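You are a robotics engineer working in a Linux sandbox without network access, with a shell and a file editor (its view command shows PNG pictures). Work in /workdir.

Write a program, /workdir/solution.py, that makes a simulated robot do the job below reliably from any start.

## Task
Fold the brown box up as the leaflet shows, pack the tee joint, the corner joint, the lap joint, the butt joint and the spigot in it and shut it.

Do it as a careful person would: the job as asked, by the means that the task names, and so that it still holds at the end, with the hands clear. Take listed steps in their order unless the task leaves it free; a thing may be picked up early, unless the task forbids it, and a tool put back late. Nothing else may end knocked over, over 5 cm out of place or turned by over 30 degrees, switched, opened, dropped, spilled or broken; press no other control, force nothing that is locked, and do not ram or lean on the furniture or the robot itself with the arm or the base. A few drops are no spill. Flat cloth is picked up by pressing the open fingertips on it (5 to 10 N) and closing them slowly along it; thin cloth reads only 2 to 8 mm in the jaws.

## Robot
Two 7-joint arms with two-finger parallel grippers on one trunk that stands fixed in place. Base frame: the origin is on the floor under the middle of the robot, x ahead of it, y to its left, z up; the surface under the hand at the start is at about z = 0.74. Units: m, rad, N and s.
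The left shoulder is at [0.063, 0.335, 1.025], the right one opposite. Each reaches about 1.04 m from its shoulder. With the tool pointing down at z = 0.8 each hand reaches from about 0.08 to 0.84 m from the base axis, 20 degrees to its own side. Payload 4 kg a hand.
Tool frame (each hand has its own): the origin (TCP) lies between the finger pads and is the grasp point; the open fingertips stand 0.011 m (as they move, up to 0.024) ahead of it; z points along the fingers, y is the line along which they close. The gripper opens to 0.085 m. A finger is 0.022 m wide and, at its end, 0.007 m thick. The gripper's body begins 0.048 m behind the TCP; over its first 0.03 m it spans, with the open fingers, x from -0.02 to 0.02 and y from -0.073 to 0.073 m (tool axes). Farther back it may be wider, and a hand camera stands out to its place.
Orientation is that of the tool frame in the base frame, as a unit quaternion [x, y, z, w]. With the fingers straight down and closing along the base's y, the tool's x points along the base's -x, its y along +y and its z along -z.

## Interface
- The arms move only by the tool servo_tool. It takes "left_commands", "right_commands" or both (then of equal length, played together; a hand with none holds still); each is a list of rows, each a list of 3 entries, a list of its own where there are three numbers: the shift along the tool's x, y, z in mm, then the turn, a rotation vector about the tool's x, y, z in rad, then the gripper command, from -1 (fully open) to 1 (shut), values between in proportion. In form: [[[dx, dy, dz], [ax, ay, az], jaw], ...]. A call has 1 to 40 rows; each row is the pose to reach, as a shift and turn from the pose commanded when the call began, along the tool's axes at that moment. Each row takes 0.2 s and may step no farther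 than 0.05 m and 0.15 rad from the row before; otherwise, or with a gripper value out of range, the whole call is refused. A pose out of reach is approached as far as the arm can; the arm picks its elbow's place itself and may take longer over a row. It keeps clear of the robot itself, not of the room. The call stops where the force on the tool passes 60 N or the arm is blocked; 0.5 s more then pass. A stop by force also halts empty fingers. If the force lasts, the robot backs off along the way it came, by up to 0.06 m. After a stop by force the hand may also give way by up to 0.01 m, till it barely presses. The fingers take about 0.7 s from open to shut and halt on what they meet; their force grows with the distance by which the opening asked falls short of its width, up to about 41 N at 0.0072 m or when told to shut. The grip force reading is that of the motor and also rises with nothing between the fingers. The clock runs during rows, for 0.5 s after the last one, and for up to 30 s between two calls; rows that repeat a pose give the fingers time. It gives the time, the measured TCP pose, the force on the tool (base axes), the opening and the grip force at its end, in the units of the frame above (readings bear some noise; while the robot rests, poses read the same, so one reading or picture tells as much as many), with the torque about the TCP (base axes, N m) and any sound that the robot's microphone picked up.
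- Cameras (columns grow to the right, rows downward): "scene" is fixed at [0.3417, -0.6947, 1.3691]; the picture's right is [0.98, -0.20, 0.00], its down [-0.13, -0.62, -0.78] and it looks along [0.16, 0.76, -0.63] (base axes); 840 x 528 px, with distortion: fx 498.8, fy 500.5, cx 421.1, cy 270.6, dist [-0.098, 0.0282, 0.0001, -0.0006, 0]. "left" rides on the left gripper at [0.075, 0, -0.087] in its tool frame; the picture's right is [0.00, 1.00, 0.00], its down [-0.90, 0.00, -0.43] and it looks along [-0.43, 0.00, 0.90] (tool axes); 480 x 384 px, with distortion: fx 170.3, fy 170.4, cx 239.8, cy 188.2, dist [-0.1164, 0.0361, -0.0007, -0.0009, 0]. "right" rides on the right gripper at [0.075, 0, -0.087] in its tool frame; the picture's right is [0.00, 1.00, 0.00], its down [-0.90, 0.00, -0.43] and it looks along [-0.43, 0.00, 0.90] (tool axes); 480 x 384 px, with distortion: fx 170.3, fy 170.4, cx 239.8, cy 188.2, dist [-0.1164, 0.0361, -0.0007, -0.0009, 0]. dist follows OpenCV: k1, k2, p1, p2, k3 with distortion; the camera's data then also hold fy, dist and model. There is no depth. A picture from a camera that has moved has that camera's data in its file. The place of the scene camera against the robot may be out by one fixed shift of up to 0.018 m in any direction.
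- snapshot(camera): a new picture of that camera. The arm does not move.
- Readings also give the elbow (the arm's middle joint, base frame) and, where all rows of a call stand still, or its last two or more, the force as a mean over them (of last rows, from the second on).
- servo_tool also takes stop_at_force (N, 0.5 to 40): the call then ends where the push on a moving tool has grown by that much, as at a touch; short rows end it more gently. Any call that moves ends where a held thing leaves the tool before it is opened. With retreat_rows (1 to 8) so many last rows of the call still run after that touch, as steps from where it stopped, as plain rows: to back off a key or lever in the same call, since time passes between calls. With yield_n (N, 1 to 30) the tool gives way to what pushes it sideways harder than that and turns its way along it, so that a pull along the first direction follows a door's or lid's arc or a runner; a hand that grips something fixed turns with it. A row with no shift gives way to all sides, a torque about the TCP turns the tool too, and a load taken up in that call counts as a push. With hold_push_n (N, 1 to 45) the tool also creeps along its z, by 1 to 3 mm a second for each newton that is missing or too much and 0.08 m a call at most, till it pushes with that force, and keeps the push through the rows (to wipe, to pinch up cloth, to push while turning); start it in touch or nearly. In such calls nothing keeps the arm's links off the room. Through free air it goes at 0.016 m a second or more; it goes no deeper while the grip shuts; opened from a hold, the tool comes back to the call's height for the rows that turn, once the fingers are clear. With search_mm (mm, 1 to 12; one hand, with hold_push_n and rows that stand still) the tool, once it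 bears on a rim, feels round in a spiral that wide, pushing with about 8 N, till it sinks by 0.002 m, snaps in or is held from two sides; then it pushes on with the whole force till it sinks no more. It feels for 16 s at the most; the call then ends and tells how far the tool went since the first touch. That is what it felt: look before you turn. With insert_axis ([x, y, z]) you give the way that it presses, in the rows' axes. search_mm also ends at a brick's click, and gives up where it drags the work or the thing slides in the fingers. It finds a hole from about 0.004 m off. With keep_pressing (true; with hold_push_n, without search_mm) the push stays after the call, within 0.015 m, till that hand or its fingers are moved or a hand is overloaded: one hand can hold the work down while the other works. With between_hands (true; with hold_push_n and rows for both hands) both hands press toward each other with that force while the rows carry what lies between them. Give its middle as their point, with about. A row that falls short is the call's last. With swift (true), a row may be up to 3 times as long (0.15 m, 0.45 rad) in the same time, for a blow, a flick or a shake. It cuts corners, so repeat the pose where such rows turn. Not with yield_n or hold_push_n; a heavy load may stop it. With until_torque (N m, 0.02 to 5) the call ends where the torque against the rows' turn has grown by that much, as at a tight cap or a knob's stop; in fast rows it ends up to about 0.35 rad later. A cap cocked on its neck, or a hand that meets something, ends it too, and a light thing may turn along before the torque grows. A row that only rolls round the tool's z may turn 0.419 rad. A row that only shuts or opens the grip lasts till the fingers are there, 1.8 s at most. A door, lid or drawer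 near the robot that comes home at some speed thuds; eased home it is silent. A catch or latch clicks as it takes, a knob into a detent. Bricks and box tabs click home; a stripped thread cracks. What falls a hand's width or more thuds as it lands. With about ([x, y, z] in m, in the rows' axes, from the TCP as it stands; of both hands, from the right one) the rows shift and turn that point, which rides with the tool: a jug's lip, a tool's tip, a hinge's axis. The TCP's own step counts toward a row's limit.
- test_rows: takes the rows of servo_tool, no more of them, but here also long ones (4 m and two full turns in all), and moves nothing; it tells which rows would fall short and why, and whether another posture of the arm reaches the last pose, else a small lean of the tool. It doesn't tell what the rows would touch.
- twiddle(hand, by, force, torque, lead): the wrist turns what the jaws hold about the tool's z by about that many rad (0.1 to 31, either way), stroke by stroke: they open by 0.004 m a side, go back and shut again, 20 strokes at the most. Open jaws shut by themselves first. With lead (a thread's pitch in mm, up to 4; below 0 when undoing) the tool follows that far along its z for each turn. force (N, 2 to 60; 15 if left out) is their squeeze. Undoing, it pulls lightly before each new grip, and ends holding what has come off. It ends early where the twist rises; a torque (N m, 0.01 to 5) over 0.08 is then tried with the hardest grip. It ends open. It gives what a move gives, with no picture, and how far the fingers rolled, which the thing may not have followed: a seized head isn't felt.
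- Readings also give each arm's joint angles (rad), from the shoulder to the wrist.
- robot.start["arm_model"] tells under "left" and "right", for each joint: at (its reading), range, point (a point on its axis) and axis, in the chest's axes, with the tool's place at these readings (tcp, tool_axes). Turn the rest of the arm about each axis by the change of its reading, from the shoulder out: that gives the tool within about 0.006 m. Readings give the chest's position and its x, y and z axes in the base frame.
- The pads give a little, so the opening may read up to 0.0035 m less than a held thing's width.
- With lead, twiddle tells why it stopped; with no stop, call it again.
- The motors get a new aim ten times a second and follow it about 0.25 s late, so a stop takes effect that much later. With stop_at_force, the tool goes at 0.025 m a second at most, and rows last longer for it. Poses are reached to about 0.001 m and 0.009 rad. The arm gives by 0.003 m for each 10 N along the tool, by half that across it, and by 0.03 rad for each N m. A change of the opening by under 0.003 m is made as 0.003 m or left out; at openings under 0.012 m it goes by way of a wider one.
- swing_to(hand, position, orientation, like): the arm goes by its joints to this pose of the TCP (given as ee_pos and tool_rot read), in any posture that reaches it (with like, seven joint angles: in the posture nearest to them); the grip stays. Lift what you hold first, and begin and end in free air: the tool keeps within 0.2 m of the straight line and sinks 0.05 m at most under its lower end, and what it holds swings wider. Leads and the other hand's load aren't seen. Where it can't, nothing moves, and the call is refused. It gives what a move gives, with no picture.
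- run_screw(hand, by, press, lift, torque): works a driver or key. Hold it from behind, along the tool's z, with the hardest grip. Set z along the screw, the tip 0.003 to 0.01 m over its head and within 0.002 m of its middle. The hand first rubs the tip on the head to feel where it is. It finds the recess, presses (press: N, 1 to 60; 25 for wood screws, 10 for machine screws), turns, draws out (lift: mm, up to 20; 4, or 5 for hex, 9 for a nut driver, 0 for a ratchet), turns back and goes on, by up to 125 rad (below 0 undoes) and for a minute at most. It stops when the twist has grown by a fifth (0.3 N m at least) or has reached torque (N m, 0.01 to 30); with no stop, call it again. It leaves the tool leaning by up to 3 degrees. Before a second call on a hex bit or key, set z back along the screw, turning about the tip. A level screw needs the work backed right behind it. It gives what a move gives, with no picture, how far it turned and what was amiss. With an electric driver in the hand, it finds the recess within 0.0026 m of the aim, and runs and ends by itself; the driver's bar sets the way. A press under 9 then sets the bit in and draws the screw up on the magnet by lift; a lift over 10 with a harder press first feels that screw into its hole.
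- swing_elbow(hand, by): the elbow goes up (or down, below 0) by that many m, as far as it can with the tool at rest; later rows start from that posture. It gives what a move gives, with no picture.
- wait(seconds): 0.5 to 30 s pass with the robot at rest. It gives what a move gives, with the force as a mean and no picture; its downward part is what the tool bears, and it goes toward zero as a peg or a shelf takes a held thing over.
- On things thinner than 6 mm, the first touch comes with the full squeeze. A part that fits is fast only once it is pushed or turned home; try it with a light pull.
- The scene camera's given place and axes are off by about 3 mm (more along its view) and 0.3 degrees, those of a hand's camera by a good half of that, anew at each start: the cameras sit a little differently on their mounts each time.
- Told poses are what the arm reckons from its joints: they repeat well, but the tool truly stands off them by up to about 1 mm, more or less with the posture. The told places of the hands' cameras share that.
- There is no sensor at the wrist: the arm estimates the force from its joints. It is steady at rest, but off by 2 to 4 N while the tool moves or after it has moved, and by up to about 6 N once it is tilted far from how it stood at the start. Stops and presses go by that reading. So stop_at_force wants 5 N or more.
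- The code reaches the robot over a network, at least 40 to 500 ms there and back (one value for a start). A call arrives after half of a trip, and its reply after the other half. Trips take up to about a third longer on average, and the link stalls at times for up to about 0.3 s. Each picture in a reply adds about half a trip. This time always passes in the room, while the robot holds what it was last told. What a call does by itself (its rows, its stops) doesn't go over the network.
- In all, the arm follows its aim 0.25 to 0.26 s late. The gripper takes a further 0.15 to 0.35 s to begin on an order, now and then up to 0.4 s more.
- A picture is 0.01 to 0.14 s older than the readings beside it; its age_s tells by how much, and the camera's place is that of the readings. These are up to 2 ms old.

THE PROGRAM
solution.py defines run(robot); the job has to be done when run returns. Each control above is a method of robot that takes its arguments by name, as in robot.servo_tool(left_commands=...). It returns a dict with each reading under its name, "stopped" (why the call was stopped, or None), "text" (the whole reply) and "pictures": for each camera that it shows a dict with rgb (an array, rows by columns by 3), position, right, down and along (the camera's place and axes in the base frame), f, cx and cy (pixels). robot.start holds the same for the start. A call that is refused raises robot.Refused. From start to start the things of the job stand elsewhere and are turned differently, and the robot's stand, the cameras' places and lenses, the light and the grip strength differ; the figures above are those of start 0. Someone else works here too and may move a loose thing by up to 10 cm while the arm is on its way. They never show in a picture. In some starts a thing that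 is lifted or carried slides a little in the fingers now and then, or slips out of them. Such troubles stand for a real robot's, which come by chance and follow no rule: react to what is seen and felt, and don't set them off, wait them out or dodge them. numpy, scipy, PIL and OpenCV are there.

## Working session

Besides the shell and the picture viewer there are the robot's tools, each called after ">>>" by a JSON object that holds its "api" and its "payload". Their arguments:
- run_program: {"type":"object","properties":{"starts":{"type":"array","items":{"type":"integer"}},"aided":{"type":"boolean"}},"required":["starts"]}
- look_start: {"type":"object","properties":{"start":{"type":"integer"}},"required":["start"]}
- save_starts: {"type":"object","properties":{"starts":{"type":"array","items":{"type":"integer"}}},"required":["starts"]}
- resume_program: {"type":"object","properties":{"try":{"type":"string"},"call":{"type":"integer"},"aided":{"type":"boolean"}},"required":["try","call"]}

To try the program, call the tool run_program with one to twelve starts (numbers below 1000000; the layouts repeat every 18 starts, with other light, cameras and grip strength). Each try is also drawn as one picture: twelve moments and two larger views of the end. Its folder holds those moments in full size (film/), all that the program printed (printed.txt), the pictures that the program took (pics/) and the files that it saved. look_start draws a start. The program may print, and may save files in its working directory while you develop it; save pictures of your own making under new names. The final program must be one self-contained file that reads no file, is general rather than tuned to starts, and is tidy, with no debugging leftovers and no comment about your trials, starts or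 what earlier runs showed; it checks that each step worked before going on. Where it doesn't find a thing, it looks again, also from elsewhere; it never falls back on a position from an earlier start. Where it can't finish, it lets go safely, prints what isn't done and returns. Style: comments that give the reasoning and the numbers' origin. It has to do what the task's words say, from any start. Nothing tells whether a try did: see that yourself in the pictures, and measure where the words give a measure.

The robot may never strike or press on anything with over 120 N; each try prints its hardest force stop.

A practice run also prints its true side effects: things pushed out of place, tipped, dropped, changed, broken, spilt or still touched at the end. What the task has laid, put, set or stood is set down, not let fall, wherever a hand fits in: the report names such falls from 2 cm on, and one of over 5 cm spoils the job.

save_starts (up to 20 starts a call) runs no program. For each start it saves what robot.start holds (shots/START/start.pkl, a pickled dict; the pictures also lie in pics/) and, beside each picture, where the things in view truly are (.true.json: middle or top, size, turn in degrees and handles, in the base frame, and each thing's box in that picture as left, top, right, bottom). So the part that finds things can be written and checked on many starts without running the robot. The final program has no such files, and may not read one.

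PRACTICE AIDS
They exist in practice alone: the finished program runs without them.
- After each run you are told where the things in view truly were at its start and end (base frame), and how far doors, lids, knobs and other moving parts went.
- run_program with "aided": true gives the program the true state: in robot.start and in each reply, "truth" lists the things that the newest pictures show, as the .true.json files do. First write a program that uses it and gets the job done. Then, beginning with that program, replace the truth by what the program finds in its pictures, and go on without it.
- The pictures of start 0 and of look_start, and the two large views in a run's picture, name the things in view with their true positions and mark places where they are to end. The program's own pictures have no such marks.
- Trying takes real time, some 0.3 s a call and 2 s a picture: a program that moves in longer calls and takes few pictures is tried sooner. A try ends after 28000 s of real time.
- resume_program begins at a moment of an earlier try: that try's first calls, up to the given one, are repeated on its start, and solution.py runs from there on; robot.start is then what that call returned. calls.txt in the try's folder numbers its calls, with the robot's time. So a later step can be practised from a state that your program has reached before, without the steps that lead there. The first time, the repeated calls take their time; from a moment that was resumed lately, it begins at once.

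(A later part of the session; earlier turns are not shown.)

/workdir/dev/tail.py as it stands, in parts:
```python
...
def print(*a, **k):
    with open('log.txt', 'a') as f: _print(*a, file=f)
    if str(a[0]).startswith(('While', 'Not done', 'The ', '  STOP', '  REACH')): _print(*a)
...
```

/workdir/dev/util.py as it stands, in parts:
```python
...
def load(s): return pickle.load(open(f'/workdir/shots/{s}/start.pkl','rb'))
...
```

```bash
cd /workdir; cat src/b_vision.py
```

```text
# --------------------------------------------------------------------------------------
# Seeing
# --------------------------------------------------------------------------------------

# On a scale of warmth from the blue table (0) to the brown card (1), bare steel reads about
# 0.42 and the sheen of the lamps on the table up to 0.25.
IS_TABLE, IS_STEEL, IS_CARD = 0.25, 0.42, 0.7


class Camera:
    """What is learnt about one hand camera: its colour cast and the error of its mount."""

    def __init__(self):
        self.table, self.card = None, None      # log(red / blue) of the two
        self.mount = np.zeros(6)                # shift and turn in the camera's own axes


class Picture:
    """A snapshot, freed of lens distortion."""

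    def __init__(self, shot, camera):
        self.camera = camera
        self.position = np.array(shot['position'], float) * 1000
        self.axes = np.array([shot['right'], shot['down'], shot['along']], float).T
        self.f, self.middle = shot['f'], np.array([shot['cx'], shot['cy']])
        lens = np.array([[self.f, 0, shot['cx']], [0, shot.get('fy', self.f), shot['cy']], [0, 0, 1]])
        ideal = np.array([[self.f, 0, shot['cx']], [0, self.f, shot['cy']], [0, 0, 1]])
        rgb = np.asarray(shot['rgb'], np.float32)
        maps = cv2.initUndistortRectifyMap(lens, np.array(shot.get('dist', [0.0] * 5), float), None,
                                           ideal, rgb.shape[1::-1], cv2.CV_32FC1)
        rgb = cv2.remap(cv2.GaussianBlur(rgb, (0, 0), 0.6), *maps, cv2.INTER_LINEAR,
                        borderMode=cv2.BORDER_REPLICATE)
        self.red, self.blue = rgb[..., 0] + 8, rgb[..., 2] + 8      # 8 levels damp the grain in shadows
        self.chroma = np.log(self.red / self.blue)

    def warmth(self):
        """A lamp's glint burns out the colour of steel; the matt table never gets that bright."""
        warmth = (self.chroma - self.camera.table) / (self.camera.card - self.camera.table)
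        return np.where(self.red > 250, np.maximum(warmth, IS_STEEL), warmth)

    def place(self):
        mount = self.camera.mount
        return self.position + self.axes @ mount[:3], self.axes @ turn(*mount[3:])

    def project(self, points):
        """Pixels of points in the base frame; those behind the camera land far outside."""
        position, axes = self.place()
        seen = (points - position) @ axes
        return self.middle + self.f * seen[..., :2] / np.maximum(seen[..., 2:], 5)

    def on_plane(self, pixels, z):
        """Where the rays through pixels meet the level z."""
        position, axes = self.place()
        flat = (np.asarray(pixels, float) - self.middle) / self.f
        rays = np.concatenate([flat, np.ones_like(flat[..., :1])], -1) @ axes.T
        return position + rays * (z - position[2]) / np.minimum(rays[..., 2:], -1e-3)

    def cover(self, solids):
        """The mask of the pixels that convex solids, given by their corners, cover."""
        mask = np.zeros(self.chroma.shape, np.uint8)
        for points in solids:
            hull = cv2.convexHull(np.round(self.project(points) * 8).astype(np.int32))
            cv2.fillConvexPoly(mask, hull, 1, shift=3)
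        return mask


def sample(image, pixels):
    """The image's values at pixels (an array of rows x columns x 2); NaN outside it."""
    pixels = pixels.astype(np.float32)
    return cv2.remap(image.astype(np.float32), pixels[..., 0], pixels[..., 1], cv2.INTER_LINEAR,
                     borderMode=cv2.BORDER_CONSTANT, borderValue=math.nan)


def find_edges(picture, solids, reach):
    """Match the model's outline to steps from card to table, up to `reach` pixels from it.

    A match is: the numbers of the two corners that the outline runs between, the share of
    the way from one to the other, the outward normal, and the pixel of the step. Asking for
    card on one side and table on the other leaves out fingers, samples, floor and shadows.
    """
    ends, shares, normals, pixels, first = [], [], [], [], 0
    position, axes = picture.place()
    for points in solids:
        seen, depth = picture.project(points), (points - position) @ axes[:, 2]
        hull = cv2.convexHull(seen.astype(np.float32), returnPoints=False)[:, 0]
        for a, b in zip(hull, np.roll(hull, -1)):
            run = seen[b] - seen[a]
            length = np.linalg.norm(run)
            if length < 7 or min(depth[a], depth[b]) < 30:
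                continue
            for part in np.arange(3, length - 3, 3) / length:
                ends.append((first + a, first + b))
                shares.append(part * depth[a] / (part * depth[a] + (1 - part) * depth[b]))
                normals.append(np.array([run[1], -run[0]]) / length)
                pixels.append(seen[a] + part * run)
        first += len(points)
    ends, shares = np.array(ends, int).reshape(-1, 2), np.array(shares)
    normals, pixels = np.reshape(normals, (-1, 2)), np.reshape(pixels, (-1, 2))
    if not len(ends):
        return ends, shares, normals, pixels
    offsets = np.arange(-reach - 3, reach + 3.1, 0.5)
    lines = pixels[:, None] + offsets[:, None] * normals[:, None]
    exposed = np.all(sample(picture.cover(solids), lines[:, (offsets >= 2) & (offsets <= 4)]) < 0.5, 1)
    warmth = sample(picture.warmth(), lines)
    # Red less the table's share of blue mixes linearly in a blurred edge, unlike the warmth.
    brown = sample(picture.red - math.exp(picture.camera.table) * picture.blue, lines)
    fall = np.nan_to_num(brown[:, 3:-7] - brown[:, 7:-3])       # over 2 pixels, 3 from the line's ends
    steps = fall[:, 1:-1] * ((warmth[:, :-12] > IS_CARD) & (warmth[:, 12:] < IS_TABLE + 0.1))
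    rows, best = np.arange(len(ends)), steps.argmax(1)
    before, peak, after = (fall[rows, best + k] for k in range(3))
    good = exposed & (steps[rows, best] > 8) & (peak >= before) & (peak > after)
    fine = 0.25 * (before - after) / np.minimum(before - 2 * peak + after, -1e-6)
    pixels = pixels + (offsets[best + 6] + fine)[:, None] * normals
    return ends[good], shares[good], normals[good], pixels[good]


def fit_box(pictures, box, folds, free=(), calibrate=False, reaches=(8, 4, 2)):
    """Fit the box's place, and the hinges named in `free`, to its outline in the pictures.

    With calibrate the cameras' mounts are fitted too, which takes views from all round.
    Returns the frame, the hinge angles and the number of outline points that agree.
    """
    cameras = list({id(p.camera): p.camera for p in pictures}.values()) if calibrate else []
    start = np.array([*box.origin[:2], box.heading, *(folds.get(name, 0) for name in free), *[0] * 6 * len(cameras)])
    # Loose priors keep what no edge shows where it was; the mounts' are the cameras' stated errors.
    spread = np.array([30, 30, 10, *[15] * len(free), *([1, 1, 1, 0.1, 0.1, 0.1] * len(cameras))])

    def model(values):
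        for camera, mount in zip(cameras, values[3 + len(free):].reshape(-1, 6)):
            camera.mount = mount
        return Frame(*values[:2], box.origin[2], values[2]), {**folds, **dict(zip(free, values[3:]))}

    def misses(values):
        points = np.vstack(list(corners(*model(values)).values()))
        across = [((p.project(points[ends[:, 0]] + shares[:, None] * np.diff(points[ends], axis=1)[:, 0])
                    - pixels) * normals).sum(1) for p, (ends, shares, normals, pixels) in zip(pictures, edges)]
        return np.concatenate([*across, (values - start) / spread])

    values = start
    for reach in reaches:
        solids = list(corners(*model(values)).values())
        edges = [find_edges(p, solids, reach) for p in pictures]
        values = least_squares(misses, values, loss='soft_l1', f_scale=reach / 4, x_scale=spread, max_nfev=20).x
    agree = int((abs(misses(values)[:-len(values)]) < 1).sum())
    return *model(values), agree


def bare_share(pictures, box, folds):
    """In how many of a thousand pixels well inside the model's outline the table shows."""
    solids = corners(box, folds).values()
    inside = np.concatenate([p.warmth()[cv2.erode(p.cover(solids), disc(5)) > 0] for p in pictures])
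    return round(1000 * np.mean(inside < IS_TABLE))


def hinge_angle(pictures, box, folds, name, angles):
    """Of these angles for one hinge, the one at which the model covers card and spares table."""
    votes = []
    for p in pictures:
        warmth = p.warmth()
        votes.append(0.5 * (warmth > IS_CARD) - (warmth < IS_TABLE))    # the floor can pass for card

    def score(angle):
        solids = corners(box, {**folds, name: angle}).values()
        return sum((p.cover(solids) * vote).sum() for p, vote in zip(pictures, votes))

    return max(angles, key=score)


class Plan:
    """The table from above, put together from what `solids` do not hide in several pictures."""

    CELL = 2.5
    XS, YS = np.arange(100, 1000, CELL), np.arange(-600, 600, CELL)     # all that the hands reach

    def __init__(self, pictures, z, solids=()):
        self.z = z
        self.points = np.stack([*np.meshgrid(self.XS, self.YS, indexing='ij'),
                                np.full((len(self.XS), len(self.YS)), z + 6)], -1)
        pixels = [p.project(self.points) for p in pictures]
        self.learn_colours(pictures, pixels)
        # Fingers, sheen and tall things hide the table in some views, and steel mirrors it in
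        # one or two. The value a third of the way up from the coldest is proof against both.
        views = np.sort([sample(np.where(p.cover(solids), math.nan, p.warmth()), at)
                         for p, at in zip(pictures, pixels)], axis=0)
        third = np.isfinite(views).sum(0, keepdims=True) // 3
        warmth = np.take_along_axis(views, third, 0)[0]
        self.table, self.card, self.hidden = warmth < IS_TABLE - 0.05, warmth > IS_CARD, np.isnan(warmth)

    def learn_colours(self, pictures, pixels):
        """In front of the robot the commonest cold colour is the table, and the warm one the card."""
        near = (abs(self.points[..., 0] - 550) < 170) & (abs(self.points[..., 1]) < 400)
        for camera in {p.camera for p in pictures if p.camera.table is None}:
            seen = np.concatenate([sample(p.chroma, at)[near]
                                   for p, at in zip(pictures, pixels) if p.camera is camera])
            seen = seen[~np.isnan(seen)]
            middle = np.percentile(seen, [5, 95]).mean()
            camera.table = np.percentile(seen[seen < middle], 35)       # under the sheen
            camera.card = np.median(seen[seen > middle + 0.15])

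    def cells(self, points):
        """(column, row) of points in the base frame."""
        return np.round((np.asarray(points)[..., 1::-1] - [self.YS[0], self.XS[0]]) / self.CELL).astype(np.int32)

    def footprint(self, box, folds, margin=0, below=math.inf):
        """The mask of the cells under the panels that stay `below` a height."""
        mask = np.zeros(self.table.shape, np.uint8)
        for points in corners(box, folds).values():
            if points[:, 2].max() - self.z < below:
                cv2.fillConvexPoly(mask, cv2.convexHull(self.cells(points)), 1)
        return self.grown(mask, margin)

    def grown(self, mask, margin):
        return cv2.distanceTransform(np.uint8(mask == 0), cv2.DIST_L2, 5) * self.CELL <= margin

    def find_box(self, folds, headings):
        """Try the box's outline at every place and heading: card inside it, table around it."""
        pad, half, best = 90, 130, (-1, None)       # in cells: the lid ends 292 mm from the origin
        card, table = (cv2.copyMakeBorder(m.astype(np.float32), *[pad] * 4, cv2.BORDER_CONSTANT)
                       for m in (self.card, self.table))
        for heading in headings:
            middle = Frame(self.XS[half], self.YS[half], self.z, heading)
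            inside = self.footprint(middle, folds, below=60)[:2 * half + 1, :2 * half + 1]
            around = self.grown(inside, 15) & ~inside
            score = (cv2.matchTemplate(card, np.float32(inside / inside.sum()), cv2.TM_CCORR)
                     + cv2.matchTemplate(table, np.float32(around / around.sum()), cv2.TM_CCORR))
            _, top, _, (column, row) = cv2.minMaxLoc(score)
            if top > best[0]:
                best = top, Frame(self.XS[row + half - pad], self.YS[column + half - pad], self.z, heading)
        return best[1] if best[0] > 1.4 else None       # 2 is a perfect match, bare floor gives 1

    def sort_out(self, box, folds):
        """Tell the samples from the fixed things; a sample has free table all round it."""
        own = self.footprint(box, folds, 8)
        steel = ~self.table & ~self.grown(self.card | self.hidden, 4)
        count, labels = cv2.connectedComponents(cv2.morphologyEx(np.uint8(steel), cv2.MORPH_OPEN, disc(4)))
        self.free, self.spots = self.table | own, []
        for patch in (labels == k for k in range(1, count)):
            around = self.grown(patch, 14) & ~self.grown(patch, 6)
            area, middle = patch.sum() * self.CELL ** 2, self.points[patch].mean(0)[:2]
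            # The largest sample covers 40 x 48 mm; of the corner joint half may mirror the table.
            near = np.linalg.norm(from_shoulder(own_hand(middle), middle)) < REACH + 110    # for a leaning hand
            if 300 < area < 3200 and self.free[around].mean() > 0.7 and near and not around[:, [0, -1]].any():
                self.spots.append(middle)
                self.free |= self.grown(patch, 10)
        self.free = cv2.morphologyEx(np.uint8(self.free), cv2.MORPH_CLOSE, disc(9)) > 0       # specks

    def limits(self):
        """The x of the table's near edge, and of the leaflet where it stands behind the box's places."""
        edge = self.XS[np.argmax(self.table[:, abs(self.YS) < 450].mean(1) > 0.4)]
        blocked = ~self.free[:, (self.YS > -180) & (self.YS < 110)].all(1) & (self.XS > edge + 250)
        return edge, self.XS[np.argmax(blocked)] if blocked.any() else self.XS[-1]

    def corner(self, start, goal, toll):
        """Where the way of two straight legs turns that costs least, by a map of tolls per mm."""
        points, costs = self.points[::6, ::6, :2].reshape(-1, 2), 0
        for end in (start[:2], goal[:2]):
            cells = self.cells(points + np.linspace(0, 1, 40)[:, None, None] * (end - points))
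            costs += toll[cells[..., 1], cells[..., 0]].mean(0) * np.linalg.norm(end - points, axis=1)
        return points[costs.argmin()]

    def distance(self, point):
        return np.linalg.norm(self.points[..., :2] - point[:2], axis=-1)


def disc(size):
    return cv2.getStructuringElement(cv2.MORPH_ELLIPSE, (size, size))


class Sample:
    """A weld sample as it lies. Its seam is `width` long and runs along the x of `frame`, at y = `seam`."""

    def __init__(self, frame, width, length, seam, tube):
        self.frame, self.width, self.length, self.seam, self.tube = frame, width, length, seam, tube


class Patch:
    """A square of one picture, rectified to 1 mm at the height of the samples' plates.

    For the box's floor, `known` is the mask of the samples that were there before.
    """

    def __init__(self, picture, frame, half, known=None):
        self.frame, self.half = frame, half
        x, y = np.meshgrid(*[np.arange(-half, half + 1.0)] * 2)
        pixels = picture.project(frame.world(np.stack([x, y, np.full_like(x, 8)], -1)))
        warmth = cv2.GaussianBlur(np.nan_to_num(sample(picture.warmth(), pixels)), (0, 0), 1)
        self.light = np.nan_to_num(sample(np.log(picture.red + picture.blue), pixels))
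        # Weld beads are as warm as card but narrower, and card's blurred rim passes for steel.
        card = cv2.morphologyEx(np.uint8(warmth > IS_CARD), cv2.MORPH_OPEN, disc(11))
        sheen = np.minimum(cv2.GaussianBlur(cv2.morphologyEx(warmth, cv2.MORPH_OPEN, np.ones((47, 47))), (0, 0), 8), 0.2)
        if known is None:
            steel = (warmth > (sheen + IS_STEEL) / 2) & (card == 0)
        else:
            steel = (abs(x) < HALF_X - 2) & (abs(y) < HALF_Y - 2) & (card == 0) & (cv2.dilate(known, disc(7)) == 0)
        self.steel = cv2.morphologyEx(np.uint8(steel), cv2.MORPH_OPEN, disc(13))

    def samples(self):
        """Those that lie wholly in the square, nearest to its middle first."""
        found = []
        for outline in cv2.findContours(self.steel, cv2.RETR_EXTERNAL, cv2.CHAIN_APPROX_NONE)[0]:
            middle, sizes, angle = cv2.minAreaRect(outline)
            if outline.min() == 0 or outline.max() == 2 * self.half or cv2.contourArea(outline) < 450:
                continue
            # The seam shows as lines along one side of the rectangle; the spigot's is a ring.
            upright = cv2.warpAffine(self.light, cv2.getRotationMatrix2D(middle, angle, 1), self.light.shape)
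            inside = cv2.getRectSubPix(upright, tuple(max(int(size) - 8, 5) for size in sizes), middle)
            along, across = (np.abs(np.gradient(inside, axis=axis)).mean(1 - axis) for axis in (1, 0))
            if along.mean() > across.mean():
                along, across, sizes, angle = across, along[::-1], sizes[::-1], angle + 90
            tube = across.mean() < 1.2 * along.mean() and min(sizes) > 33
            seam = np.average(np.arange(len(across)) - (len(across) - 1) / 2, weights=across ** 2)
            x, y, _ = self.frame.world([*(np.array(middle) - self.half), 0])
            frame = Frame(x, y, self.frame.origin[2], self.frame.heading + angle)
            found.append(Sample(frame, *sizes, 0 if tube else seam, tube))
        return sorted(found, key=lambda s: np.linalg.norm(s.frame.origin - self.frame.origin))
```

```bash
cd /workdir; cat dev/build.py; cat dev/ed.py; ls dev; ls runs | tail -30
```

```text
"""build.py [final] | [from=RUN:step] [last=step] [todo=a,b] [cheat=1] [extra=file]"""
import sys,glob,base64,pickle,zlib
o=dict(a.split('=',1) if '=' in a else (a,1) for a in sys.argv[1:])
s=''.join(open(f).read() for f in sorted(glob.glob('/workdir/src/*.py')))
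if 'final' not in o:
    state=first=None
    if 'from' in o:
        run,first=o['from'].split(':'); d=glob.glob('/workdir/runs/%s*'%run)[0]
        raw=open('%s/state_%s.z'%(d,first),'rb').read(); state=base64.b64encode(raw).decode()
        print('resume',d.split('/')[-1],'call',pickle.loads(zlib.decompress(raw))['n'])
    s+=open('/workdir/dev/tail.py').read()
    if 'extra' in o: s+=open('/workdir/dev/'+o['extra']).read()
    s+='\nSRC=%r\nTRACE=%r; CAMS=%r'%([l if 'def ' in l else '' for l in s.split('\n')],o['trace'].split(',') if 'trace' in o else None,o.get('cams','right').split(','))
    s+='\nCHEAT=%r; FIRST=%r; LAST=%r; TODO=%r\nSTATE=%r\n'%(bool(o.get('cheat')),o.get('first',first),o.get('last'),o['todo'].split(',') if 'todo' in o else None,state)
open('/workdir/solution.py','w').write(s); compile(s,'solution.py','exec')
def sub(f, a, b, n=1):
    s=open(f).read(); assert s.count(a)>=1, (f,a); assert n==0 or s.count(a)==n,(f,a,s.count(a)); open(f,'w').write(s.replace(a,b))
def span(f, a, b, new):
    s=open(f).read(); i=s.index(a); j=s.index(b,i+1) if b else len(s); open(f,'w').write(s[:i]+new+s[j:])
G,V,M,F,J=['/workdir/src/'+x+'.py' for x in ('a_geometry','b_vision','c_motion','d_folding','e_job')]
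T='/workdir/dev/tail.py'
build.py
e1.py
e10.py
e11.py
e12.py
e13.py
e14.py
e15.py
e16.py
e17.py
e18.py
e19.py
e2.py
e20.py
e21.py
e22.py
e23.py
e24.py
e25.py
e26.py
e27.py
e28.py
e29.py
e3.py
e4.py
e5.py
e6.py
e7.py
e8.py
e9.py
ed.py
handview.py
lib0.py
lib1.py
lib2.py
mock.py
mont.py
orthoall.py
poses.json
t1.py
t10.py
t11.py
t12.py
t2.py
t3.py
t4.py
t5.py
t6.py
t7.py
t8.py
t9.py
tail.py
tv.py
util.py
052_start19
053_start18
053_start19
054_start19
055_start18
056_start111
056_start115
056_start117
056_start122
057_start117
058_start117
059_start117
060_start117
061_start115
062_start122
063_start129
063_start133
063_start135
063_start139
064_start133
065_start133
066_start133
067_start138
067_start140
067_start142
067_start143
067_start145
067_start146
068_start142
069_start142
```

```bash
cd /workdir; cat dev/tail.py; diff /tmp/src_063/d_folding.py src/d_folding.py; ls /tmp/src_063; ls runs/069_start142; cat runs/069_start142/log.txt | head -80
```

```text
# ------------------------------------------------------------------ development only
import pickle, zlib, base64, json, time, traceback
np.set_printoptions(suppress=True, precision=1, linewidth=200)
_print = print
def print(*a, **k):
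    with open('log.txt', 'a') as f: _print(*a, file=f)
    if str(a[0]).startswith(('While', 'Not done', 'The ', '  STOP', '  REACH')): _print(*a)
class Proxy:
    def __init__(s, robot, n=0): s.r, s.n, s.T, s.start, s.Refused, s.t = robot, n, {}, robot.start, robot.Refused, 0
    def __getattr__(s, name):
        def call(**kw):
            out = getattr(s.r, name)(**kw); s.n += 1; s.t = out.get('time_s', s.t)
            for t in out.get('truth', []) if name == 'snapshot' else ():
                o = s.T.get(t['name'])
                if o and not t['name'].startswith('brown') and 'centre' in t and np.linalg.norm(np.subtract(t['centre'], o['centre'])) > 0.004:
                    print('  moved %d-%d' % (o['n'], s.n), t['name'][:6], np.round(np.array(o['centre'][:2]) * 1000), np.round(np.array(t['centre']) * 1000), t.get('tilt') or '')
            if name == 'snapshot': s.T.update({t['name']: dict(t, n=s.n) for t in out.get('truth', [])})
            if out.get('stopped') and 'stop_at_force' not in kw: print('  STOP', s.n, out['stopped'][:150])
            if out.get('heard'): print('  HEARD', s.n, out['heard'])
            for k in out:
                if 'out of reach' in k: print('  REACH', s.n, k[:30], out[k])
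            return out
        return call
NAMES = {'front': 'front wall', 'back': 'back wall', 'rim': 'wall top', 'inner': 'inner wall', 'flap': 'lid flap', 'left wing': 'left lid wing', 'right wing': 'right lid wing'}
LOG = []
def true_state(R, since):
    b = R.T.get('brown box')
    folds = {k: R.T['brown box ' + NAMES.get(k, k)]['now'] for k in PANELS if 'brown box ' + NAMES.get(k, k) in R.T}
    return b and b['n'] > since and [b['centre'][0] * 1000, b['centre'][1] * 1000, wrap(b['yaw'] + 90), b.get('tilt')], folds
def short(folds): return ' '.join('%s=%.0f' % (''.join(w[0] for w in k.split()) if ' ' in k else k, v) for k, v in folds.items() if abs(v) > 1.5)
_measure = Bench.measure
def measure(self, pictures, hinges):
    R = self.robot; t = time.process_time(); out = _measure(self, pictures, hinges); box, folds = out[:2]
    tb, tf = true_state(R, R.n - 2)
    print('look %d t=%.0f' % (R.n, R.t), box.origin[:2], '%.1f' % box.heading, ' '.join('%s=%.0f' % (k, folds[k]) for k in hinges), 'n', *out[2:],
          *(('| err', box.origin[:2] - tb[:2], '%.1f' % wrap(box.heading - tb[2]), 'tilt' if tb[3] else '', short(tf)) if tb else ()))
    LOG.append(dict(n=R.n, box=[*self.box.origin, self.box.heading], folds=dict(self.folds), hinges=list(hinges), true_box=tb, true_folds=tf,
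                    cams={h: [c.table, c.card, list(c.mount)] for h, c in self.cameras.items()}))
    json.dump(LOG, open('looks.json', 'w'), default=float)
    if CHEAT and tb:
        if np.linalg.norm(box.origin[:2] - tb[:2]) > 3 or abs(wrap(box.heading - tb[2])) > 1.3: box = Frame(tb[0], tb[1], box.origin[2], tb[2]); print('  CHEAT')
        return (box, {**folds, **{k: tf[k] for k in hinges if k in tf}}, 999, *[0] * len(out[3:]))
    return out
Bench.measure = measure
_correct = Arms.correct_aims
def correct(self):
    for h in SIDE:
        d = self.pose(h) - self.aim[h]
        if np.abs(d).max() > 1.5: print('  aim off', h, d)
    _correct(self)
Arms.correct_aims = correct
_survey = Bench.map_table
def survey(self, p):
    _survey(self, p); print('survey %d' % self.robot.n, self.box.origin, '%.1f' % self.box.heading, 'limits', *self.plan.limits(), *[np.round(s) for s in self.plan.spots])
Bench.map_table = survey
_touch = Grip.touch_down
def touch(self, way, place):
    out = _touch(self, way, place); abs(out) > 1 and print('  hang %d %.1f w %.1f' % (self.bench.robot.n, out, self.arms.width(self.hand))); return out
Grip.touch_down = touch
def tell(bench, h, tag='', cam=None):
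    a = bench.arms; A = bench.box.axes; R = bench.robot
    if cam: n = R.n; R.snapshot(camera=cam); tb, tf = true_state(R, n)
    print('  ', R.n, tag, h[0], 'miss', a.miss(h) @ A, 'F', a.force(h) @ A, 'w %.1f' % a.width(h), *((tb, short(tf)) if cam else ()))
_go = Arms.go
BENCH = []
def go(self, ways, *a, **k):
    try: return _go(self, ways, *a, **k)
    finally:
        st = traceback.extract_stack(); f = st[-2]
        if TRACE and f.name in TRACE:
            R = self.robot; n = R.n; A = BENCH[0].box.axes
            for c in CAMS: R.snapshot(camera=c)
            tb, tf = true_state(R, n); tf = {k: v for k, v in tf.items() if R.T['brown box ' + NAMES.get(k, k)]['n'] > n and not (' ' in k and 'wing' not in k and 86 < v < 94)}
            print(' %d %s:%d' % (n, f.name, f.lineno - [x for x in range(f.lineno, 0, -1) if ('def ' + f.name + '(') in SRC[x - 1]][0]),
                  *['%s m%s F%s w%.1f' % (h[0], np.round(self.miss(h) @ A).astype(int), np.round(self.force(h) @ A).astype(int), self.width(h)) for h in SIDE], tb and np.round(tb[:3]).astype(int), 'tilt' if tb and tb[3] else '', short(tf))
Arms.go = go
def save(bench, name):
    p = bench.plan; a = bench.arms
    state = dict(n=bench.robot.n, aim=a.aim, table=a.table, clicks=a.clicks, limits=(bench.edge, bench.leaflet), box=[*bench.box.origin, bench.box.heading], folds=bench.folds,
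                 cams={h: c.__dict__ for h, c in bench.cameras.items()}, plan={k: v for k, v in p.__dict__.items() if k != 'points'})
    open('state_%s.z' % name, 'wb').write(zlib.compress(pickle.dumps(state)))
def restore(bench, s):
    a = bench.arms; a.aim, a.table, a.clicks = s['aim'], s['table'], s['clicks']; bench.box, bench.folds = Frame(*s['box']), s['folds']
    for h, c in s['cams'].items(): bench.cameras[h].__dict__.update(c)
    p = bench.plan = Plan.__new__(Plan); p.__dict__.update(s['plan'])
    p.points = np.stack([*np.meshgrid(p.XS, p.YS, indexing='ij'), np.full((len(p.XS), len(p.YS)), p.z + 6)], -1)
    bench.edge, bench.leaflet = s.get('limits') or (p.edge, p.leaflet)
    bench.robot.n = s['n']
    if 'left_ee_pos' not in a.reply: a.wait(0.5)
def run(robot):
    if TRACE: globals()['ensure'].__defaults__ = ((), 40, 1); globals()['make_room'] = lambda b: None
    t0 = time.time(); bench = Bench(Proxy(robot)); names = [s.__name__ for s in STEPS]; BENCH.append(bench)
    if STATE: restore(bench, pickle.loads(zlib.decompress(base64.b64decode(STATE))))
    try:
        for name in (TODO or names[names.index(FIRST) if FIRST else 0:names.index(LAST) + 1 if LAST else None]):
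            if bench.box: save(bench, name)
            print('==', name, bench.robot.n, 'real %.0f' % (time.time() - t0)); globals()[name](bench)
        save(bench, 'end')
    except (Unfinished, Hitch, robot.Refused) as trouble:
        print('Not done:', trouble, traceback.format_exc()[-600:] if isinstance(trouble, robot.Refused) else ''); bench.arms.let_go()
    except Exception: print('Not done: BUG', traceback.format_exc()[-900:])
    print('real %.0f' % (time.time() - t0))
217,218c217,218
<     def finger(y, z):
<         return box.pose('right', (52, y, z), 90, (6, 0))
---
>     def finger(y, z, lean=0):
>         return box.pose('right', (52, y, z), 90, (6, lean))
239c239
<     arms.go({'right': [finger(-33, 30), finger(-33, 66), finger(-71, 66), finger(-71, 58), finger(-71, 42)]}, step=10)
---
>     arms.go({'right': [finger(-33, 30), finger(-33, 66), finger(-71, 66, 15), finger(-71, 59, 15), finger(-75, 43, 15)]}, step=10)
242c242
<     for _ in range(6):
---
>     for _ in range(3):
248c248,249
<             arms.go({'right': [moved(arms.aim['right'], z=-more)] * 2}, step=3)
---
>             push = box.axes @ [0, -0.2 * more, -more]       # the loaded arm gives outward, off the rim
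>             arms.go({'right': [moved(arms.aim['right'], *push)] * 2}, step=3)
a_geometry.py
b_vision.py
c_motion.py
d_folding.py
e_job.py
calls.txt
film
film.png
log.txt
looks.json
pics
printed.txt
solution.py
state_latch.z
== latch 126 real 0
 130 lock_front:12 r m[ 0 -1  0] F[ 2 -4 -1] w0.0 l m[ 4  4 14] F[ 0  1 31] w0.0 [422   3   0]  front=90 rim=2 inner=57
 133 lock_front:16 r m[-1  0  2] F[ 1 -3  5] w0.0 l m[ 4  4 14] F[ 0  1 30] w0.0 [422   3   0]  front=90 rim=7 inner=88
 135 lock_front:19 r m[-1  0  1] F[ 1 -2  4] w0.0 l m[ 0 -1 -1] F[ 0 -1  1] w85.1 [422   3   0]  front=90 rim=7 inner=89
 137 lock_front:23 r m[-1  3  3] F[-1  4  6] w0.0 l m[ 0  0 -1] F[ 1 -1  0] w85.1 [422   3   0]  front=88 rim=9 inner=131
 139 lock_front:24 r m[-1  2  1] F[0 1 5] w0.0 l m[ 0  0 -1] F[0 4 2] w36.5 [422   1  -2]  front=88 rim=8 inner=134
 141 lock_front:26 r m[-1  4 13] F[ 2  1 30] w0.0 l m[0 0 0] F[1 3 3] w36.5 [422   1  -2] tilt front=88 rim=8 inner=133
 143 lock_front:27 r m[-1  7  6] F[ 0  5 12] w0.0 l m[ 0 -2 -1] F[ 0 -1 -1] w20.7 [415   3  -1] tilt front=91 rim=21 inner=137
 145 lock_front:30 r m[-1  7  5] F[ 0  7 10] w0.0 l m[ 0 -3 -1] F[ 0 -3  2] w16.0 [415   2  -1] tilt front=91 rim=36 inner=131
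While locking the front wall: the left hand reads 16 mm, not 6 to 16
  HEARD 149 thud
  aim off left [ 0.7 -0.2 -1.7  0.1  0.1 -0.   0. ]
look 152 t=378 [410.9  21.2] -2.6 front=96 n 134 92 | err [-35.1 -22.8] 0.4  front=52 rim=27 inner=80 rs=92 rbe=92 rfe=89 ls=92 lbe=89 lfe=89
survey 164 [456.2  43.6 740.1] -2.5 limits 237.5 727.5 [ 346. -387.] [361. 315.] [457. 338.] [548. 307.] [ 585. -381.]
look 168 t=410 [444.8  44.5] -2.4 front=59 n 344 0 | err [-1.2  0.5] 0.6  front=52 rim=27 inner=80 rs=92 rbe=92 rfe=89 ls=92 lbe=89 lfe=89
survey 180 [443.2  44.2 740.1] -2.6 limits 237.5 727.5 [ 346. -387.] [360. 315.] [457. 338.] [548. 307.] [ 585. -381.]
Not done: locking the front wall has not worked 
real 184
```

```bash
cd /workdir; for r in 064_start133 065_start133 068_start142; do echo "#### $r"; grep -n "lock_front\|HEARD\|While\|look\|STOP" runs/$r/log.txt | head -50 | cut -c1-200; done; cat runs/069_start142/printed.txt | head -40 | cut -c1-300
```

```text
#### 064_start133
2: 150 lock_front:12 r m[-1 -3  0] F[ 2 -6 -3] w0.0 l m[ 3  4 15] F[ 0  1 27] w0.0 [516   3   1]  front=90 rim=2 inner=57
3: 153 lock_front:16 r m[-1  1  2] F[ 1 -1  2] w0.0 l m[ 3  5 15] F[ 0  1 27] w0.0 [516   2   1]  front=90 rim=7 inner=88
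4: 155 lock_front:19 r m[-1  0  1] F[2 0 1] w0.0 l m[-1 -1  0] F[ 0 -1  1] w85.1 [517   2   1]  front=89 rim=7 inner=91
5: 157 lock_front:23 r m[-1  1  3] F[2 2 4] w0.0 l m[-1 -1  0] F[ 0 -1  1] w85.1 [517   2   0]  front=89 rim=10 inner=131
6: 159 lock_front:24 r m[-1  1  2] F[1 2 3] w0.0 l m[0 0 0] F[0 0 1] w35.6 [518   1  -1]  front=88 rim=8 inner=133
7: 161 lock_front:26 r m[-2  5  9] F[ 2  3 15] w0.0 l m[ 0 -1  0] F[ 1 -1  1] w36.4 [517   1  -1] tilt front=88 rim=8 inner=132
8: 163 lock_front:27 r m[-2  6  9] F[ 1  5 13] w0.0 l m[-1 -2 -1] F[-1 -3  0] w20.0 [513   3   1] tilt front=91 rim=20 inner=137
9: 165 lock_front:30 r m[-2  7  8] F[ 0  7 11] w0.0 l m[ 0 -2 -1] F[-1 -3  0] w15.1 [513   2   0] tilt front=91 rim=36 inner=131
10: 167 lock_front:35 r m[-2  9 18] F[ 3  6 29] w0.0 l m[ 0 -4 -1] F[-1 -6  0] w9.2 [513   2   0] tilt front=91 rim=56 inner=123
11: 169 lock_front:35 r m[-2 10 29] F[ 6  2 47] w0.0 l m[-1 -3 -1] F[-1 -5  0] w9.2 [513   2   0]  front=90 rim=60 inner=120
12: 171 lock_front:37 r m[-2 10 27] F[ 5  2 46] w0.0 l m[ 0 -3 -1] F[ 0 -1  0] w14.8 [513   2   0] tilt front=90 rim=70 inner=109
13: 173 lock_front:30 r m[-2 10 27] F[ 5  2 45] w0.0 l m[ 0 -4 -2] F[ 0 -2  0] w9.2 [513   2   0]  front=90 rim=70 inner=110
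14: 175 lock_front:35 r m[-2 10 30] F[ 7  1 51] w0.0 l m[ 0 -4 -2] F[ 0 -2  0] w9.2 [513   2   0]  front=90 rim=70 inner=110
15: 177 lock_front:35 r m[-3 10 31] F[ 7  0 53] w0.0 l m[ 0 -4 -2] F[-1 -1  0] w9.2 [513   2   0]  front=90 rim=70 inner=110
16:  HEARD 179 click, click
17: 179 lock_front:37 r m[-3 11 28] F[ 6  1 47] w0.0 l m[ 0 -3 -1] F[ 1 -1 -1] w14.8 [513   3   0] tilt front=90 rim=95 inner=86
18: 181 lock_front:30 r m[-1 12 14] F[-2 16  2] w0.0 l m[-1 -5 -1] F[-1 -5  2] w10.1 [507  -1  -3]  front=90 rim=95 inner=86
19: 183 lock_front:35 r m[-1  7  9] F[ 3  7 13] w0.0 l m[ 0 -8 -1] F[ 0 -6  2] w10.1 [507  -1  -3]  front=90 rim=95 inner=86
20: 185 lock_front:35 r m[-1  7 21] F[ 7  2 34] w0.0 l m[ 0 -7 -1] F[-1 -5  2] w10.1 [507  -1  -3]  front=90 rim=95 inner=86
21: 187 lock_front:37 r m[-1  7 21] F[ 7  1 34] w0.0 l m[ 0 -7 -1] F[0 0 0] w14.8 [507  -1  -3]  front=90 rim=95 inner=86
22: 189 lock_front:41 r m[-1  0  0] F[ 0  0 -1] w0.0 l m[ 0 -7 -1] F[0 0 0] w14.8 [506  -1  -3]  front=89 rim=94 inner=86
23: 191 lock_front:42 r m[-1  0  0] F[ 0  0 -1] w0.0 l m[ 0 -7 -1] F[0 0 0] w30.1 [506  -1  -3]  front=89 rim=94 inner=86
24:look 196 t=393 [507.1  -0.2] -3.1 front=87 n 405 0 | err [1.1 0.8] -0.1  front=89 rim=94 inner=86 rs=92 rbe=88 rfe=90 ls=92 lbe=89 lfe=90
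#### 065_start133
2: 150 lock_front:12 r m[-1 -3 -1] F[ 3 -6 -3] w0.0 l m[ 3  5 15] F[-1  0 27] w0.0 [516   3   1]  front=90 rim=2 inner=57
3: 153 lock_front:16 r m[-1  0  2] F[ 1 -1  2] w0.0 l m[ 3  5 15] F[-1  1 27] w0.0 [516   2   1]  front=90 rim=7 inner=88
4: 155 lock_front:19 r m[-1  0  1] F[1 1 2] w0.0 l m[-1 -1 -1] F[ 0 -1  1] w85.1 [516   2   1]  front=90 rim=7 inner=90
5: 157 lock_front:23 r m[-1  2  3] F[2 2 4] w0.0 l m[-1 -1  0] F[ 0 -1  1] w85.1 [517   2   1]  front=89 rim=9 inner=131
6: 159 lock_front:24 r m[-1  0  2] F[1 1 2] w0.0 l m[ 0 -1 -1] F[-1  1  1] w36.0 [516   1  -1]  front=88 rim=8 inner=132
7: 161 lock_front:26 r m[-1  4 15] F[ 5  2 26] w0.0 l m[ 0 -1 -1] F[0 1 1] w37.3 [516   1  -1]  front=88 rim=8 inner=132
8: 163 lock_front:27 r m[-1  6 13] F[ 4  4 21] w0.0 l m[-1 -2 -3] F[-2 -1 -4] w18.7 [513   3   0] tilt front=91 rim=28 inner=134
9: 165 lock_front:30 r m[-1  8 12] F[ 4  8 16] w0.0 l m[ 0 -3 -2] F[-1 -3 -3] w11.2 [514   2   0] tilt front=91 rim=50 inner=125
10: 167 lock_front:35 r m[-2 14 19] F[ 4 10 28] w0.0 l m[-1 -4 -4] F[-2 -4 -4] w9.2 [514   2   0] tilt front=91 rim=58 inner=121
11: 169 lock_front:35 r m[-2 17 31] F[ 7  8 46] w0.0 l m[-1 -4 -4] F[-3 -4 -4] w9.2 [513   2  -1] tilt front=90 rim=59 inner=120
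12: 171 lock_front:37 r m[-3 12 30] F[ 7  6 48] w0.0 l m[ 0 -5 -3] F[-2 -2  0] w15.1 [513   2  -1] tilt front=90 rim=70 inner=109
13: 173 lock_front:30 r m[-3 15 29] F[ 6 10 46] w0.0 l m[ 0 -4 -2] F[-2 -3  2] w9.5 [513   2  -1] tilt front=90 rim=70 inner=110
14: 175 lock_front:35 r m[-3 16 32] F[ 6  8 52] w0.0 l m[ 0 -4 -2] F[-2 -2  1] w9.5 [513   2  -1] tilt front=90 rim=70 inner=110
15: 177 lock_front:35 r m[-3 16 32] F[ 6  8 52] w0.0 l m[ 0 -4 -2] F[-3 -3  2] w9.5 [512   2  -1] tilt front=90 rim=71 inner=109
16: 179 lock_front:37 r m[-4 12 32] F[ 5  5 54] w0.0 l m[-1 -4 -3] F[ 1 -1  2] w15.1 [512   2  -1] tilt front=90 rim=73 inner=106
17:  HEARD 181 click, click
18: 181 lock_front:30 r m[-3 16 30] F[ 4 10 48] w0.0 l m[-1 -5 -3] F[ 0 -3  2] w9.5 [512   2  -1] tilt front=90 rim=95 inner=86
19: 183 lock_front:35 r m[-3 16 32] F[ 4 10 51] w0.0 l m[-1 -5 -3] F[ 0 -2  0] w9.5 [512   2  -1] tilt front=90 rim=95 inner=86
20: 185 lock_front:35 r m[-3 16 32] F[ 5  9 53] w0.0 l m[-1 -5 -3] F[-1 -3  0] w9.5 [512   2  -1] tilt front=90 rim=95 inner=86
21: 187 lock_front:37 r m[-4 13 32] F[ 5  6 54] w0.0 l m[-1 -5 -4] F[-1 -3  2] w15.1 [511   2  -2] tilt front=89 rim=95 inner=85
22: 189 lock_front:41 r m[ 0 -1  1] F[ 0  0 -1] w0.0 l m[-1 -4 -4] F[ 0 -1  1] w14.8 [509   1  -3]  front=89 rim=93 inner=86
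23: 191 lock_front:42 r m[0 0 0] F[ 0  0 -1] w0.0 l m[-1 -4 -4] F[ 0 -1  1] w30.1 [509   1  -3]  front=89 rim=93 inner=86
24:look 196 t=392 [510.6   1. ] -3.1 front=87 n 400 0 | err [ 1.6 -0. ] -0.1  front=89 rim=93 inner=86 rs=92 rbe=88 rfe=90 ls=92 lbe=89 lfe=90
#### 068_start142
2: 130 lock_front:12 r m[ 0 -1  0] F[ 1 -4  0] w0.0 l m[ 4  5 14] F[ 0  2 30] w0.0 [422   3   0]  front=90 rim=2 inner=57
3: 133 lock_front:16 r m[0 0 1] F[ 1 -1  5] w0.0 l m[ 4  5 14] F[ 0  2 30] w0.0 [422   3   0]  front=90 rim=7 inner=90
4: 135 lock_front:19 r m[0 0 1] F[ 2 -1  4] w0.0 l m[-1  0 -1] F[0 0 1] w85.1 [422   3   0]  front=90 rim=7 inner=90
5: 137 lock_front:23 r m[-1  3  2] F[0 1 7] w0.0 l m[-1 -1 -1] F[0 0 1] w85.1 [422   3   0]  front=88 rim=10 inner=132
6: 139 lock_front:24 r m[-1  2  1] F[0 1 3] w0.0 l m[0 0 0] F[ 0  1 -1] w35.9 [423   1  -2]  front=89 rim=8 inner=134
7: 141 lock_front:26 r m[-1  3 15] F[ 7  0 34] w0.0 l m[ 0 -1  0] F[2 2 0] w36.5 [422   1  -2] tilt front=88 rim=8 inner=134
8: 143 lock_front:27 r m[-1  5 14] F[ 4  2 32] w0.0 l m[0 1 0] F[1 5 0] w19.2 [419   4  -1] tilt front=91 rim=25 inner=135
9: 145 lock_front:30 r m[-1  5 13] F[ 4  3 29] w0.0 l m[ 0 -1  0] F[-1  2  0] w12.0 [419   4   0] tilt front=91 rim=49 inner=126
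10: 147 lock_front:36 r m[-2  6 23] F[ 7  0 49] w0.0 l m[ 0 -2 -1] F[-1 -1  0] w9.1 [419   4  -1]  front=91 rim=58 inner=121
11: 149 lock_front:36 r m[-2  7 24] F[ 7  0 51] w0.0 l m[ 0 -2 -1] F[-2 -1  0] w9.1 [419   4  -1]  front=90 rim=59 inner=120
12: 151 lock_front:38 r m[-2  7 23] F[ 6  0 50] w0.0 l m[0 0 0] F[ 2  1 -2] w14.8 [419   5  -1] tilt front=90 rim=70 inner=101
13: 153 lock_front:30 r m[-3  7 23] F[ 7  2 49] w0.0 l m[ 0 -2  0] F[ 2 -1 -1] w9.1 [419   5  -1]  front=90 rim=70 inner=110
14: 155 lock_front:36 r m[-3  7 24] F[ 7  1 51] w0.0 l m[ 0 -2  0] F[ 2 -1 -1] w9.1 [419   5  -1]  front=90 rim=70 inner=110
15: 157 lock_front:36 r m[-3  7 24] F[ 7  0 53] w0.0 l m[ 0 -2  0] F[ 1 -1 -1] w9.1 [419   5  -1]  front=90 rim=70 inner=110
16: 159 lock_front:38 r m[-3  7 25] F[ 7  0 53] w0.0 l m[0 0 0] F[ 0  1 -1] w14.8 [419   5  -1]  front=90 rim=70 inner=109
17: 161 lock_front:30 r m[-3  7 25] F[ 7  1 53] w0.0 l m[ 0 -2  0] F[ 0 -1 -1] w9.1 [419   5  -1]  front=90 rim=70 inner=110
18: 163 lock_front:36 r m[-4  7 24] F[ 7  1 53] w0.0 l m[ 0 -2  0] F[ 1 -2 -1] w9.1 [419   5  -1]  front=90 rim=70 inner=110
19: 165 lock_front:36 r m[-4  7 23] F[ 7  1 51] w0.0 l m[ 0 -2  0] F[ 1 -2 -1] w9.1 [419   5  -1]  front=90 rim=70 inner=110
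20: 167 lock_front:38 r m[-4  6 23] F[ 6  0 52] w0.0 l m[ 0 -1  0] F[ 0  1 -1] w14.8 [419   6  -1]  front=90 rim=70 inner=109
21: 169 lock_front:30 r m[-4  7 24] F[ 6  1 51] w0.0 l m[ 0 -2 -1] F[ 1 -2  0] w9.1 [419   6  -1]  front=90 rim=70 inner=110
22: 171 lock_front:36 r m[-4  7 24] F[ 6  2 52] w0.0 l m[ 0 -2 -1] F[ 1 -2  0] w9.1 [419   6  -1]  front=90 rim=70 inner=110
23: 173 lock_front:36 r m[-4  7 24] F[ 6  1 51] w0.0 l m[ 0 -2 -1] F[ 1 -2  0] w9.1 [419   6  -1]  front=90 rim=70 inner=110
24: 175 lock_front:38 r m[-4  7 24] F[ 5  1 52] w0.0 l m[ 0 -1 -1] F[1 0 0] w14.8 [419   6  -1]  front=90 rim=71 inner=108
25: 177 lock_front:30 r m[-5  7 24] F[ 5  2 51] w0.0 l m[ 0 -2  0] F[ 1 -1  0] w9.7 [419   6  -1]  front=90 rim=71 inner=109
26: 179 lock_front:36 r m[-5  7 24] F[ 5  2 51] w0.0 l m[ 0 -2  0] F[ 1 -1  0] w9.7 [419   6  -1]  front=90 rim=71 inner=109
27: 181 lock_front:36 r m[-5  7 25] F[ 5  2 53] w0.0 l m[ 0 -2  0] F[ 1 -1  0] w9.7 [419   6  -1]  front=90 rim=71 inner=109
28: 183 lock_front:38 r m[-5  7 25] F[ 4  0 53] w0.0 l m[ 0 -1  0] F[ 1 -1 -1] w14.8 [419   7  -1]  front=90 rim=71 inner=107
29: 185 lock_front:30 r m[-5  7 25] F[ 4  1 53] w0.0 l m[ 0 -2  0] F[ 0 -2  2] w9.7 [419   7  -1]  front=90 rim=71 inner=109
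30: 187 lock_front:36 r m[-5  7 24] F[ 4  1 53] w0.0 l m[ 0 -2  0] F[ 0 -2  2] w9.7 [419   7  -1]  front=90 rim=71 inner=109
31: 189 lock_front:36 r m[-5  7 24] F[ 2  2 50] w0.0 l m[ 0 -2  0] F[ 1 -2  3] w9.7 [419   7  -1]  front=90 rim=71 inner=109
32: 191 lock_front:38 r m[-5  6 24] F[ 3  1 50] w0.0 l m[ 0 -1 -1] F[1 1 0] w14.8 [419   7  -1] tilt front=90 rim=71 inner=107
33: 193 lock_front:30 r m[-5  7 24] F[ 3  1 49] w0.0 l m[ 0 -2 -1] F[ 3 -1  1] w9.7 [419   7  -1]  front=90 rim=71 inner=109
34: 195 lock_front:36 r m[-5  7 25] F[ 3  1 51] w0.0 l m[ 0 -2 -1] F[ 3 -1  2] w9.7 [419   7  -1]  front=90 rim=71 inner=109
35: 197 lock_front:36 r m[-5  7 26] F[ 4  1 54] w0.0 l m[ 0 -2 -1] F[ 2 -2  1] w9.7 [419   7  -1]  front=90 rim=71 inner=109
36: 199 lock_front:38 r m[-5  7 26] F[ 3  0 54] w0.0 l m[0 0 0] F[1 0 1] w14.8 [419   7  -1]  front=90 rim=72 inner=107
37: 201 lock_front:30 r m[-5  7 26] F[ 2  0 53] w0.0 l m[ 0 -1 -1] F[ 1 -2  1] w9.7 [419   7  -1]  front=90 rim=71 inner=109
38: 203 lock_front:36 r m[-5  7 25] F[ 2  1 53] w0.0 l m[ 0 -1 -1] F[ 1 -2  3] w9.7 [419   7  -1]  front=90 rim=71 inner=109
39: 205 lock_front:36 r m[-6  7 25] F[ 2  1 51] w0.0 l m[ 0 -1 -1] F[ 0 -2  3] w9.7 [419   7  -1]  front=90 rim=71 inner=109
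40: 207 lock_front:38 r m[-6  6 25] F[ 2 -1 51] w0.0 l m[1 0 0] F[0 0 0] w14.8 [419   8  -1]  front=90 rim=71 inner=108
41: 209 lock_front:42 r m[-1 -1  0] F[1 0 2] w0.0 l m[1 0 0] F[1 1 0] w15.6 [418   6  -1]  front=89 rim=62 inner=108
42: 211 lock_front:43 r m[-1 -1  0] F[1 1 2] w0.0 l m[1 1 0] F[1 1 1] w30.4 [418   6  -1]  front=88 rim=52 inner=102
43:look 216 t=460 [423.2  11.1] -0.3 front=58 n 388 0 | err [0.2 1.1] -0.3  front=52 rim=40 inner=80 rs=92 rbe=92 rfe=89 ls=92 lbe=90 lfe=89
While locking the front wall: the left hand reads 16 mm, not 6 to 16
Not done: locking the front wall has not worked 
```

```bash
cd /workdir; ls shots | head -30; python3 - <<'E'
import json,glob
f=sorted(glob.glob('/workdir/shots/0/*/*.true.json')+glob.glob('/workdir/shots/0/*.true.json'))
print(f)
d=json.load(open(f[0]))
for t in (d if isinstance(d,list) else d.get('things',d)):
    if 'brown' in str(t.get('name')): print(t)
E
```

```text
0
1
10
11
12
13
14
15
16
17
2
3
4
5
6
7
8
9
['/workdir/shots/0/pics/000_left.true.json', '/workdir/shots/0/pics/000_right.true.json', '/workdir/shots/0/pics/000_scene.true.json']
{'name': 'brown box', 'centre': [0.466, 0.001, 0.741], 'size': [0.203, 0.143, 0.003], 'yaw': -76.0, 'tilt': 0, 'foot_top_z': [0.74, 0.743], 'box': [-23, 41, 131, 155]}
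{'name': 'brown box inside', 'top': [0.468, 0.001, 0.743], 'size': [0.176, 0.106], 'yaw': -76.0}
{'name': 'brown box right side', 'centre': [0.497, -0.121, 0.741], 'moves': 'turns', 'axis': [-0.97, -0.25, 0.0], 'pivot': [0.491, -0.098, 0.741], 'now': 0.0, 'shut_open': [90.0, 0.0], 'box': [-29, 80, 53, 160]}
{'name': 'brown box right back ear', 'centre': [0.589, -0.097, 0.741], 'handles': [[0.608, -0.088, 0.741]], 'moves': 'turns', 'axis': [0.25, -0.97, 0.0], 'pivot': [0.563, -0.105, 0.741], 'now': 0.0, 'shut_open': [90.0, 0.0], 'box': [37, 155, 69, 179]}
{'name': 'brown box right front ear', 'centre': [0.402, -0.145, 0.741], 'handles': [[0.379, -0.146, 0.741]], 'moves': 'turns', 'axis': [-0.25, 0.97, 0.0], 'pivot': [0.431, -0.138, 0.741], 'now': -0.0, 'shut_open': [90.0, 0.0], 'box': [-31, 66, -12, 87]}
{'name': 'brown box back wall', 'centre': [0.559, 0.024, 0.741], 'moves': 'turns', 'axis': [0.25, -0.97, 0.0], 'pivot': [0.535, 0.018, 0.741], 'now': -0.0, 'shut_open': [90.0, 0.0], 'box': [55, 131, 138, 175]}
{'name': 'brown box right lid wing', 'centre': [0.678, -0.064, 0.741], 'handles': [[0.692, -0.075, 0.741]], 'moves': 'turns', 'axis': [-0.97, -0.25, 0.0], 'pivot': [0.67, -0.048, 0.741], 'now': 0.0, 'shut_open': [90.0, 0.0], 'box': [67, 176, 98, 215]}
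{'name': 'brown box front wall', 'centre': [0.373, -0.023, 0.741], 'moves': 'turns', 'axis': [-0.25, 0.97, 0.0], 'pivot': [0.397, -0.017, 0.741], 'now': -0.0, 'shut_open': [90.0, 0.0], 'box': [-56, -14, 89, 86]}
{'name': 'brown box wall top', 'centre': [0.347, -0.029, 0.741], 'moves': 'turns', 'axis': [-0.25, 0.97, 0.0], 'pivot': [0.35, -0.029, 0.741], 'now': -0.0, 'shut_open': [90.0, 0.0], 'box': [-58, -20, 69, 49]}
{'name': 'brown box lid', 'centre': [0.647, 0.046, 0.741], 'moves': 'turns', 'axis': [0.25, -0.97, 0.0], 'pivot': [0.582, 0.03, 0.741], 'now': -0.0, 'shut_open': [90.0, 0.0], 'box': [70, 153, 161, 218]}
{'name': 'brown box inner wall', 'centre': [0.321, -0.036, 0.741], 'handles': [[0.305, -0.04, 0.741]], 'moves': 'turns', 'axis': [-0.25, 0.97, 0.0], 'pivot': [0.343, -0.03, 0.741], 'now': -0.0, 'shut_open': [90.0, 0.0], 'box': [-78, -66, 65, 43]}
```

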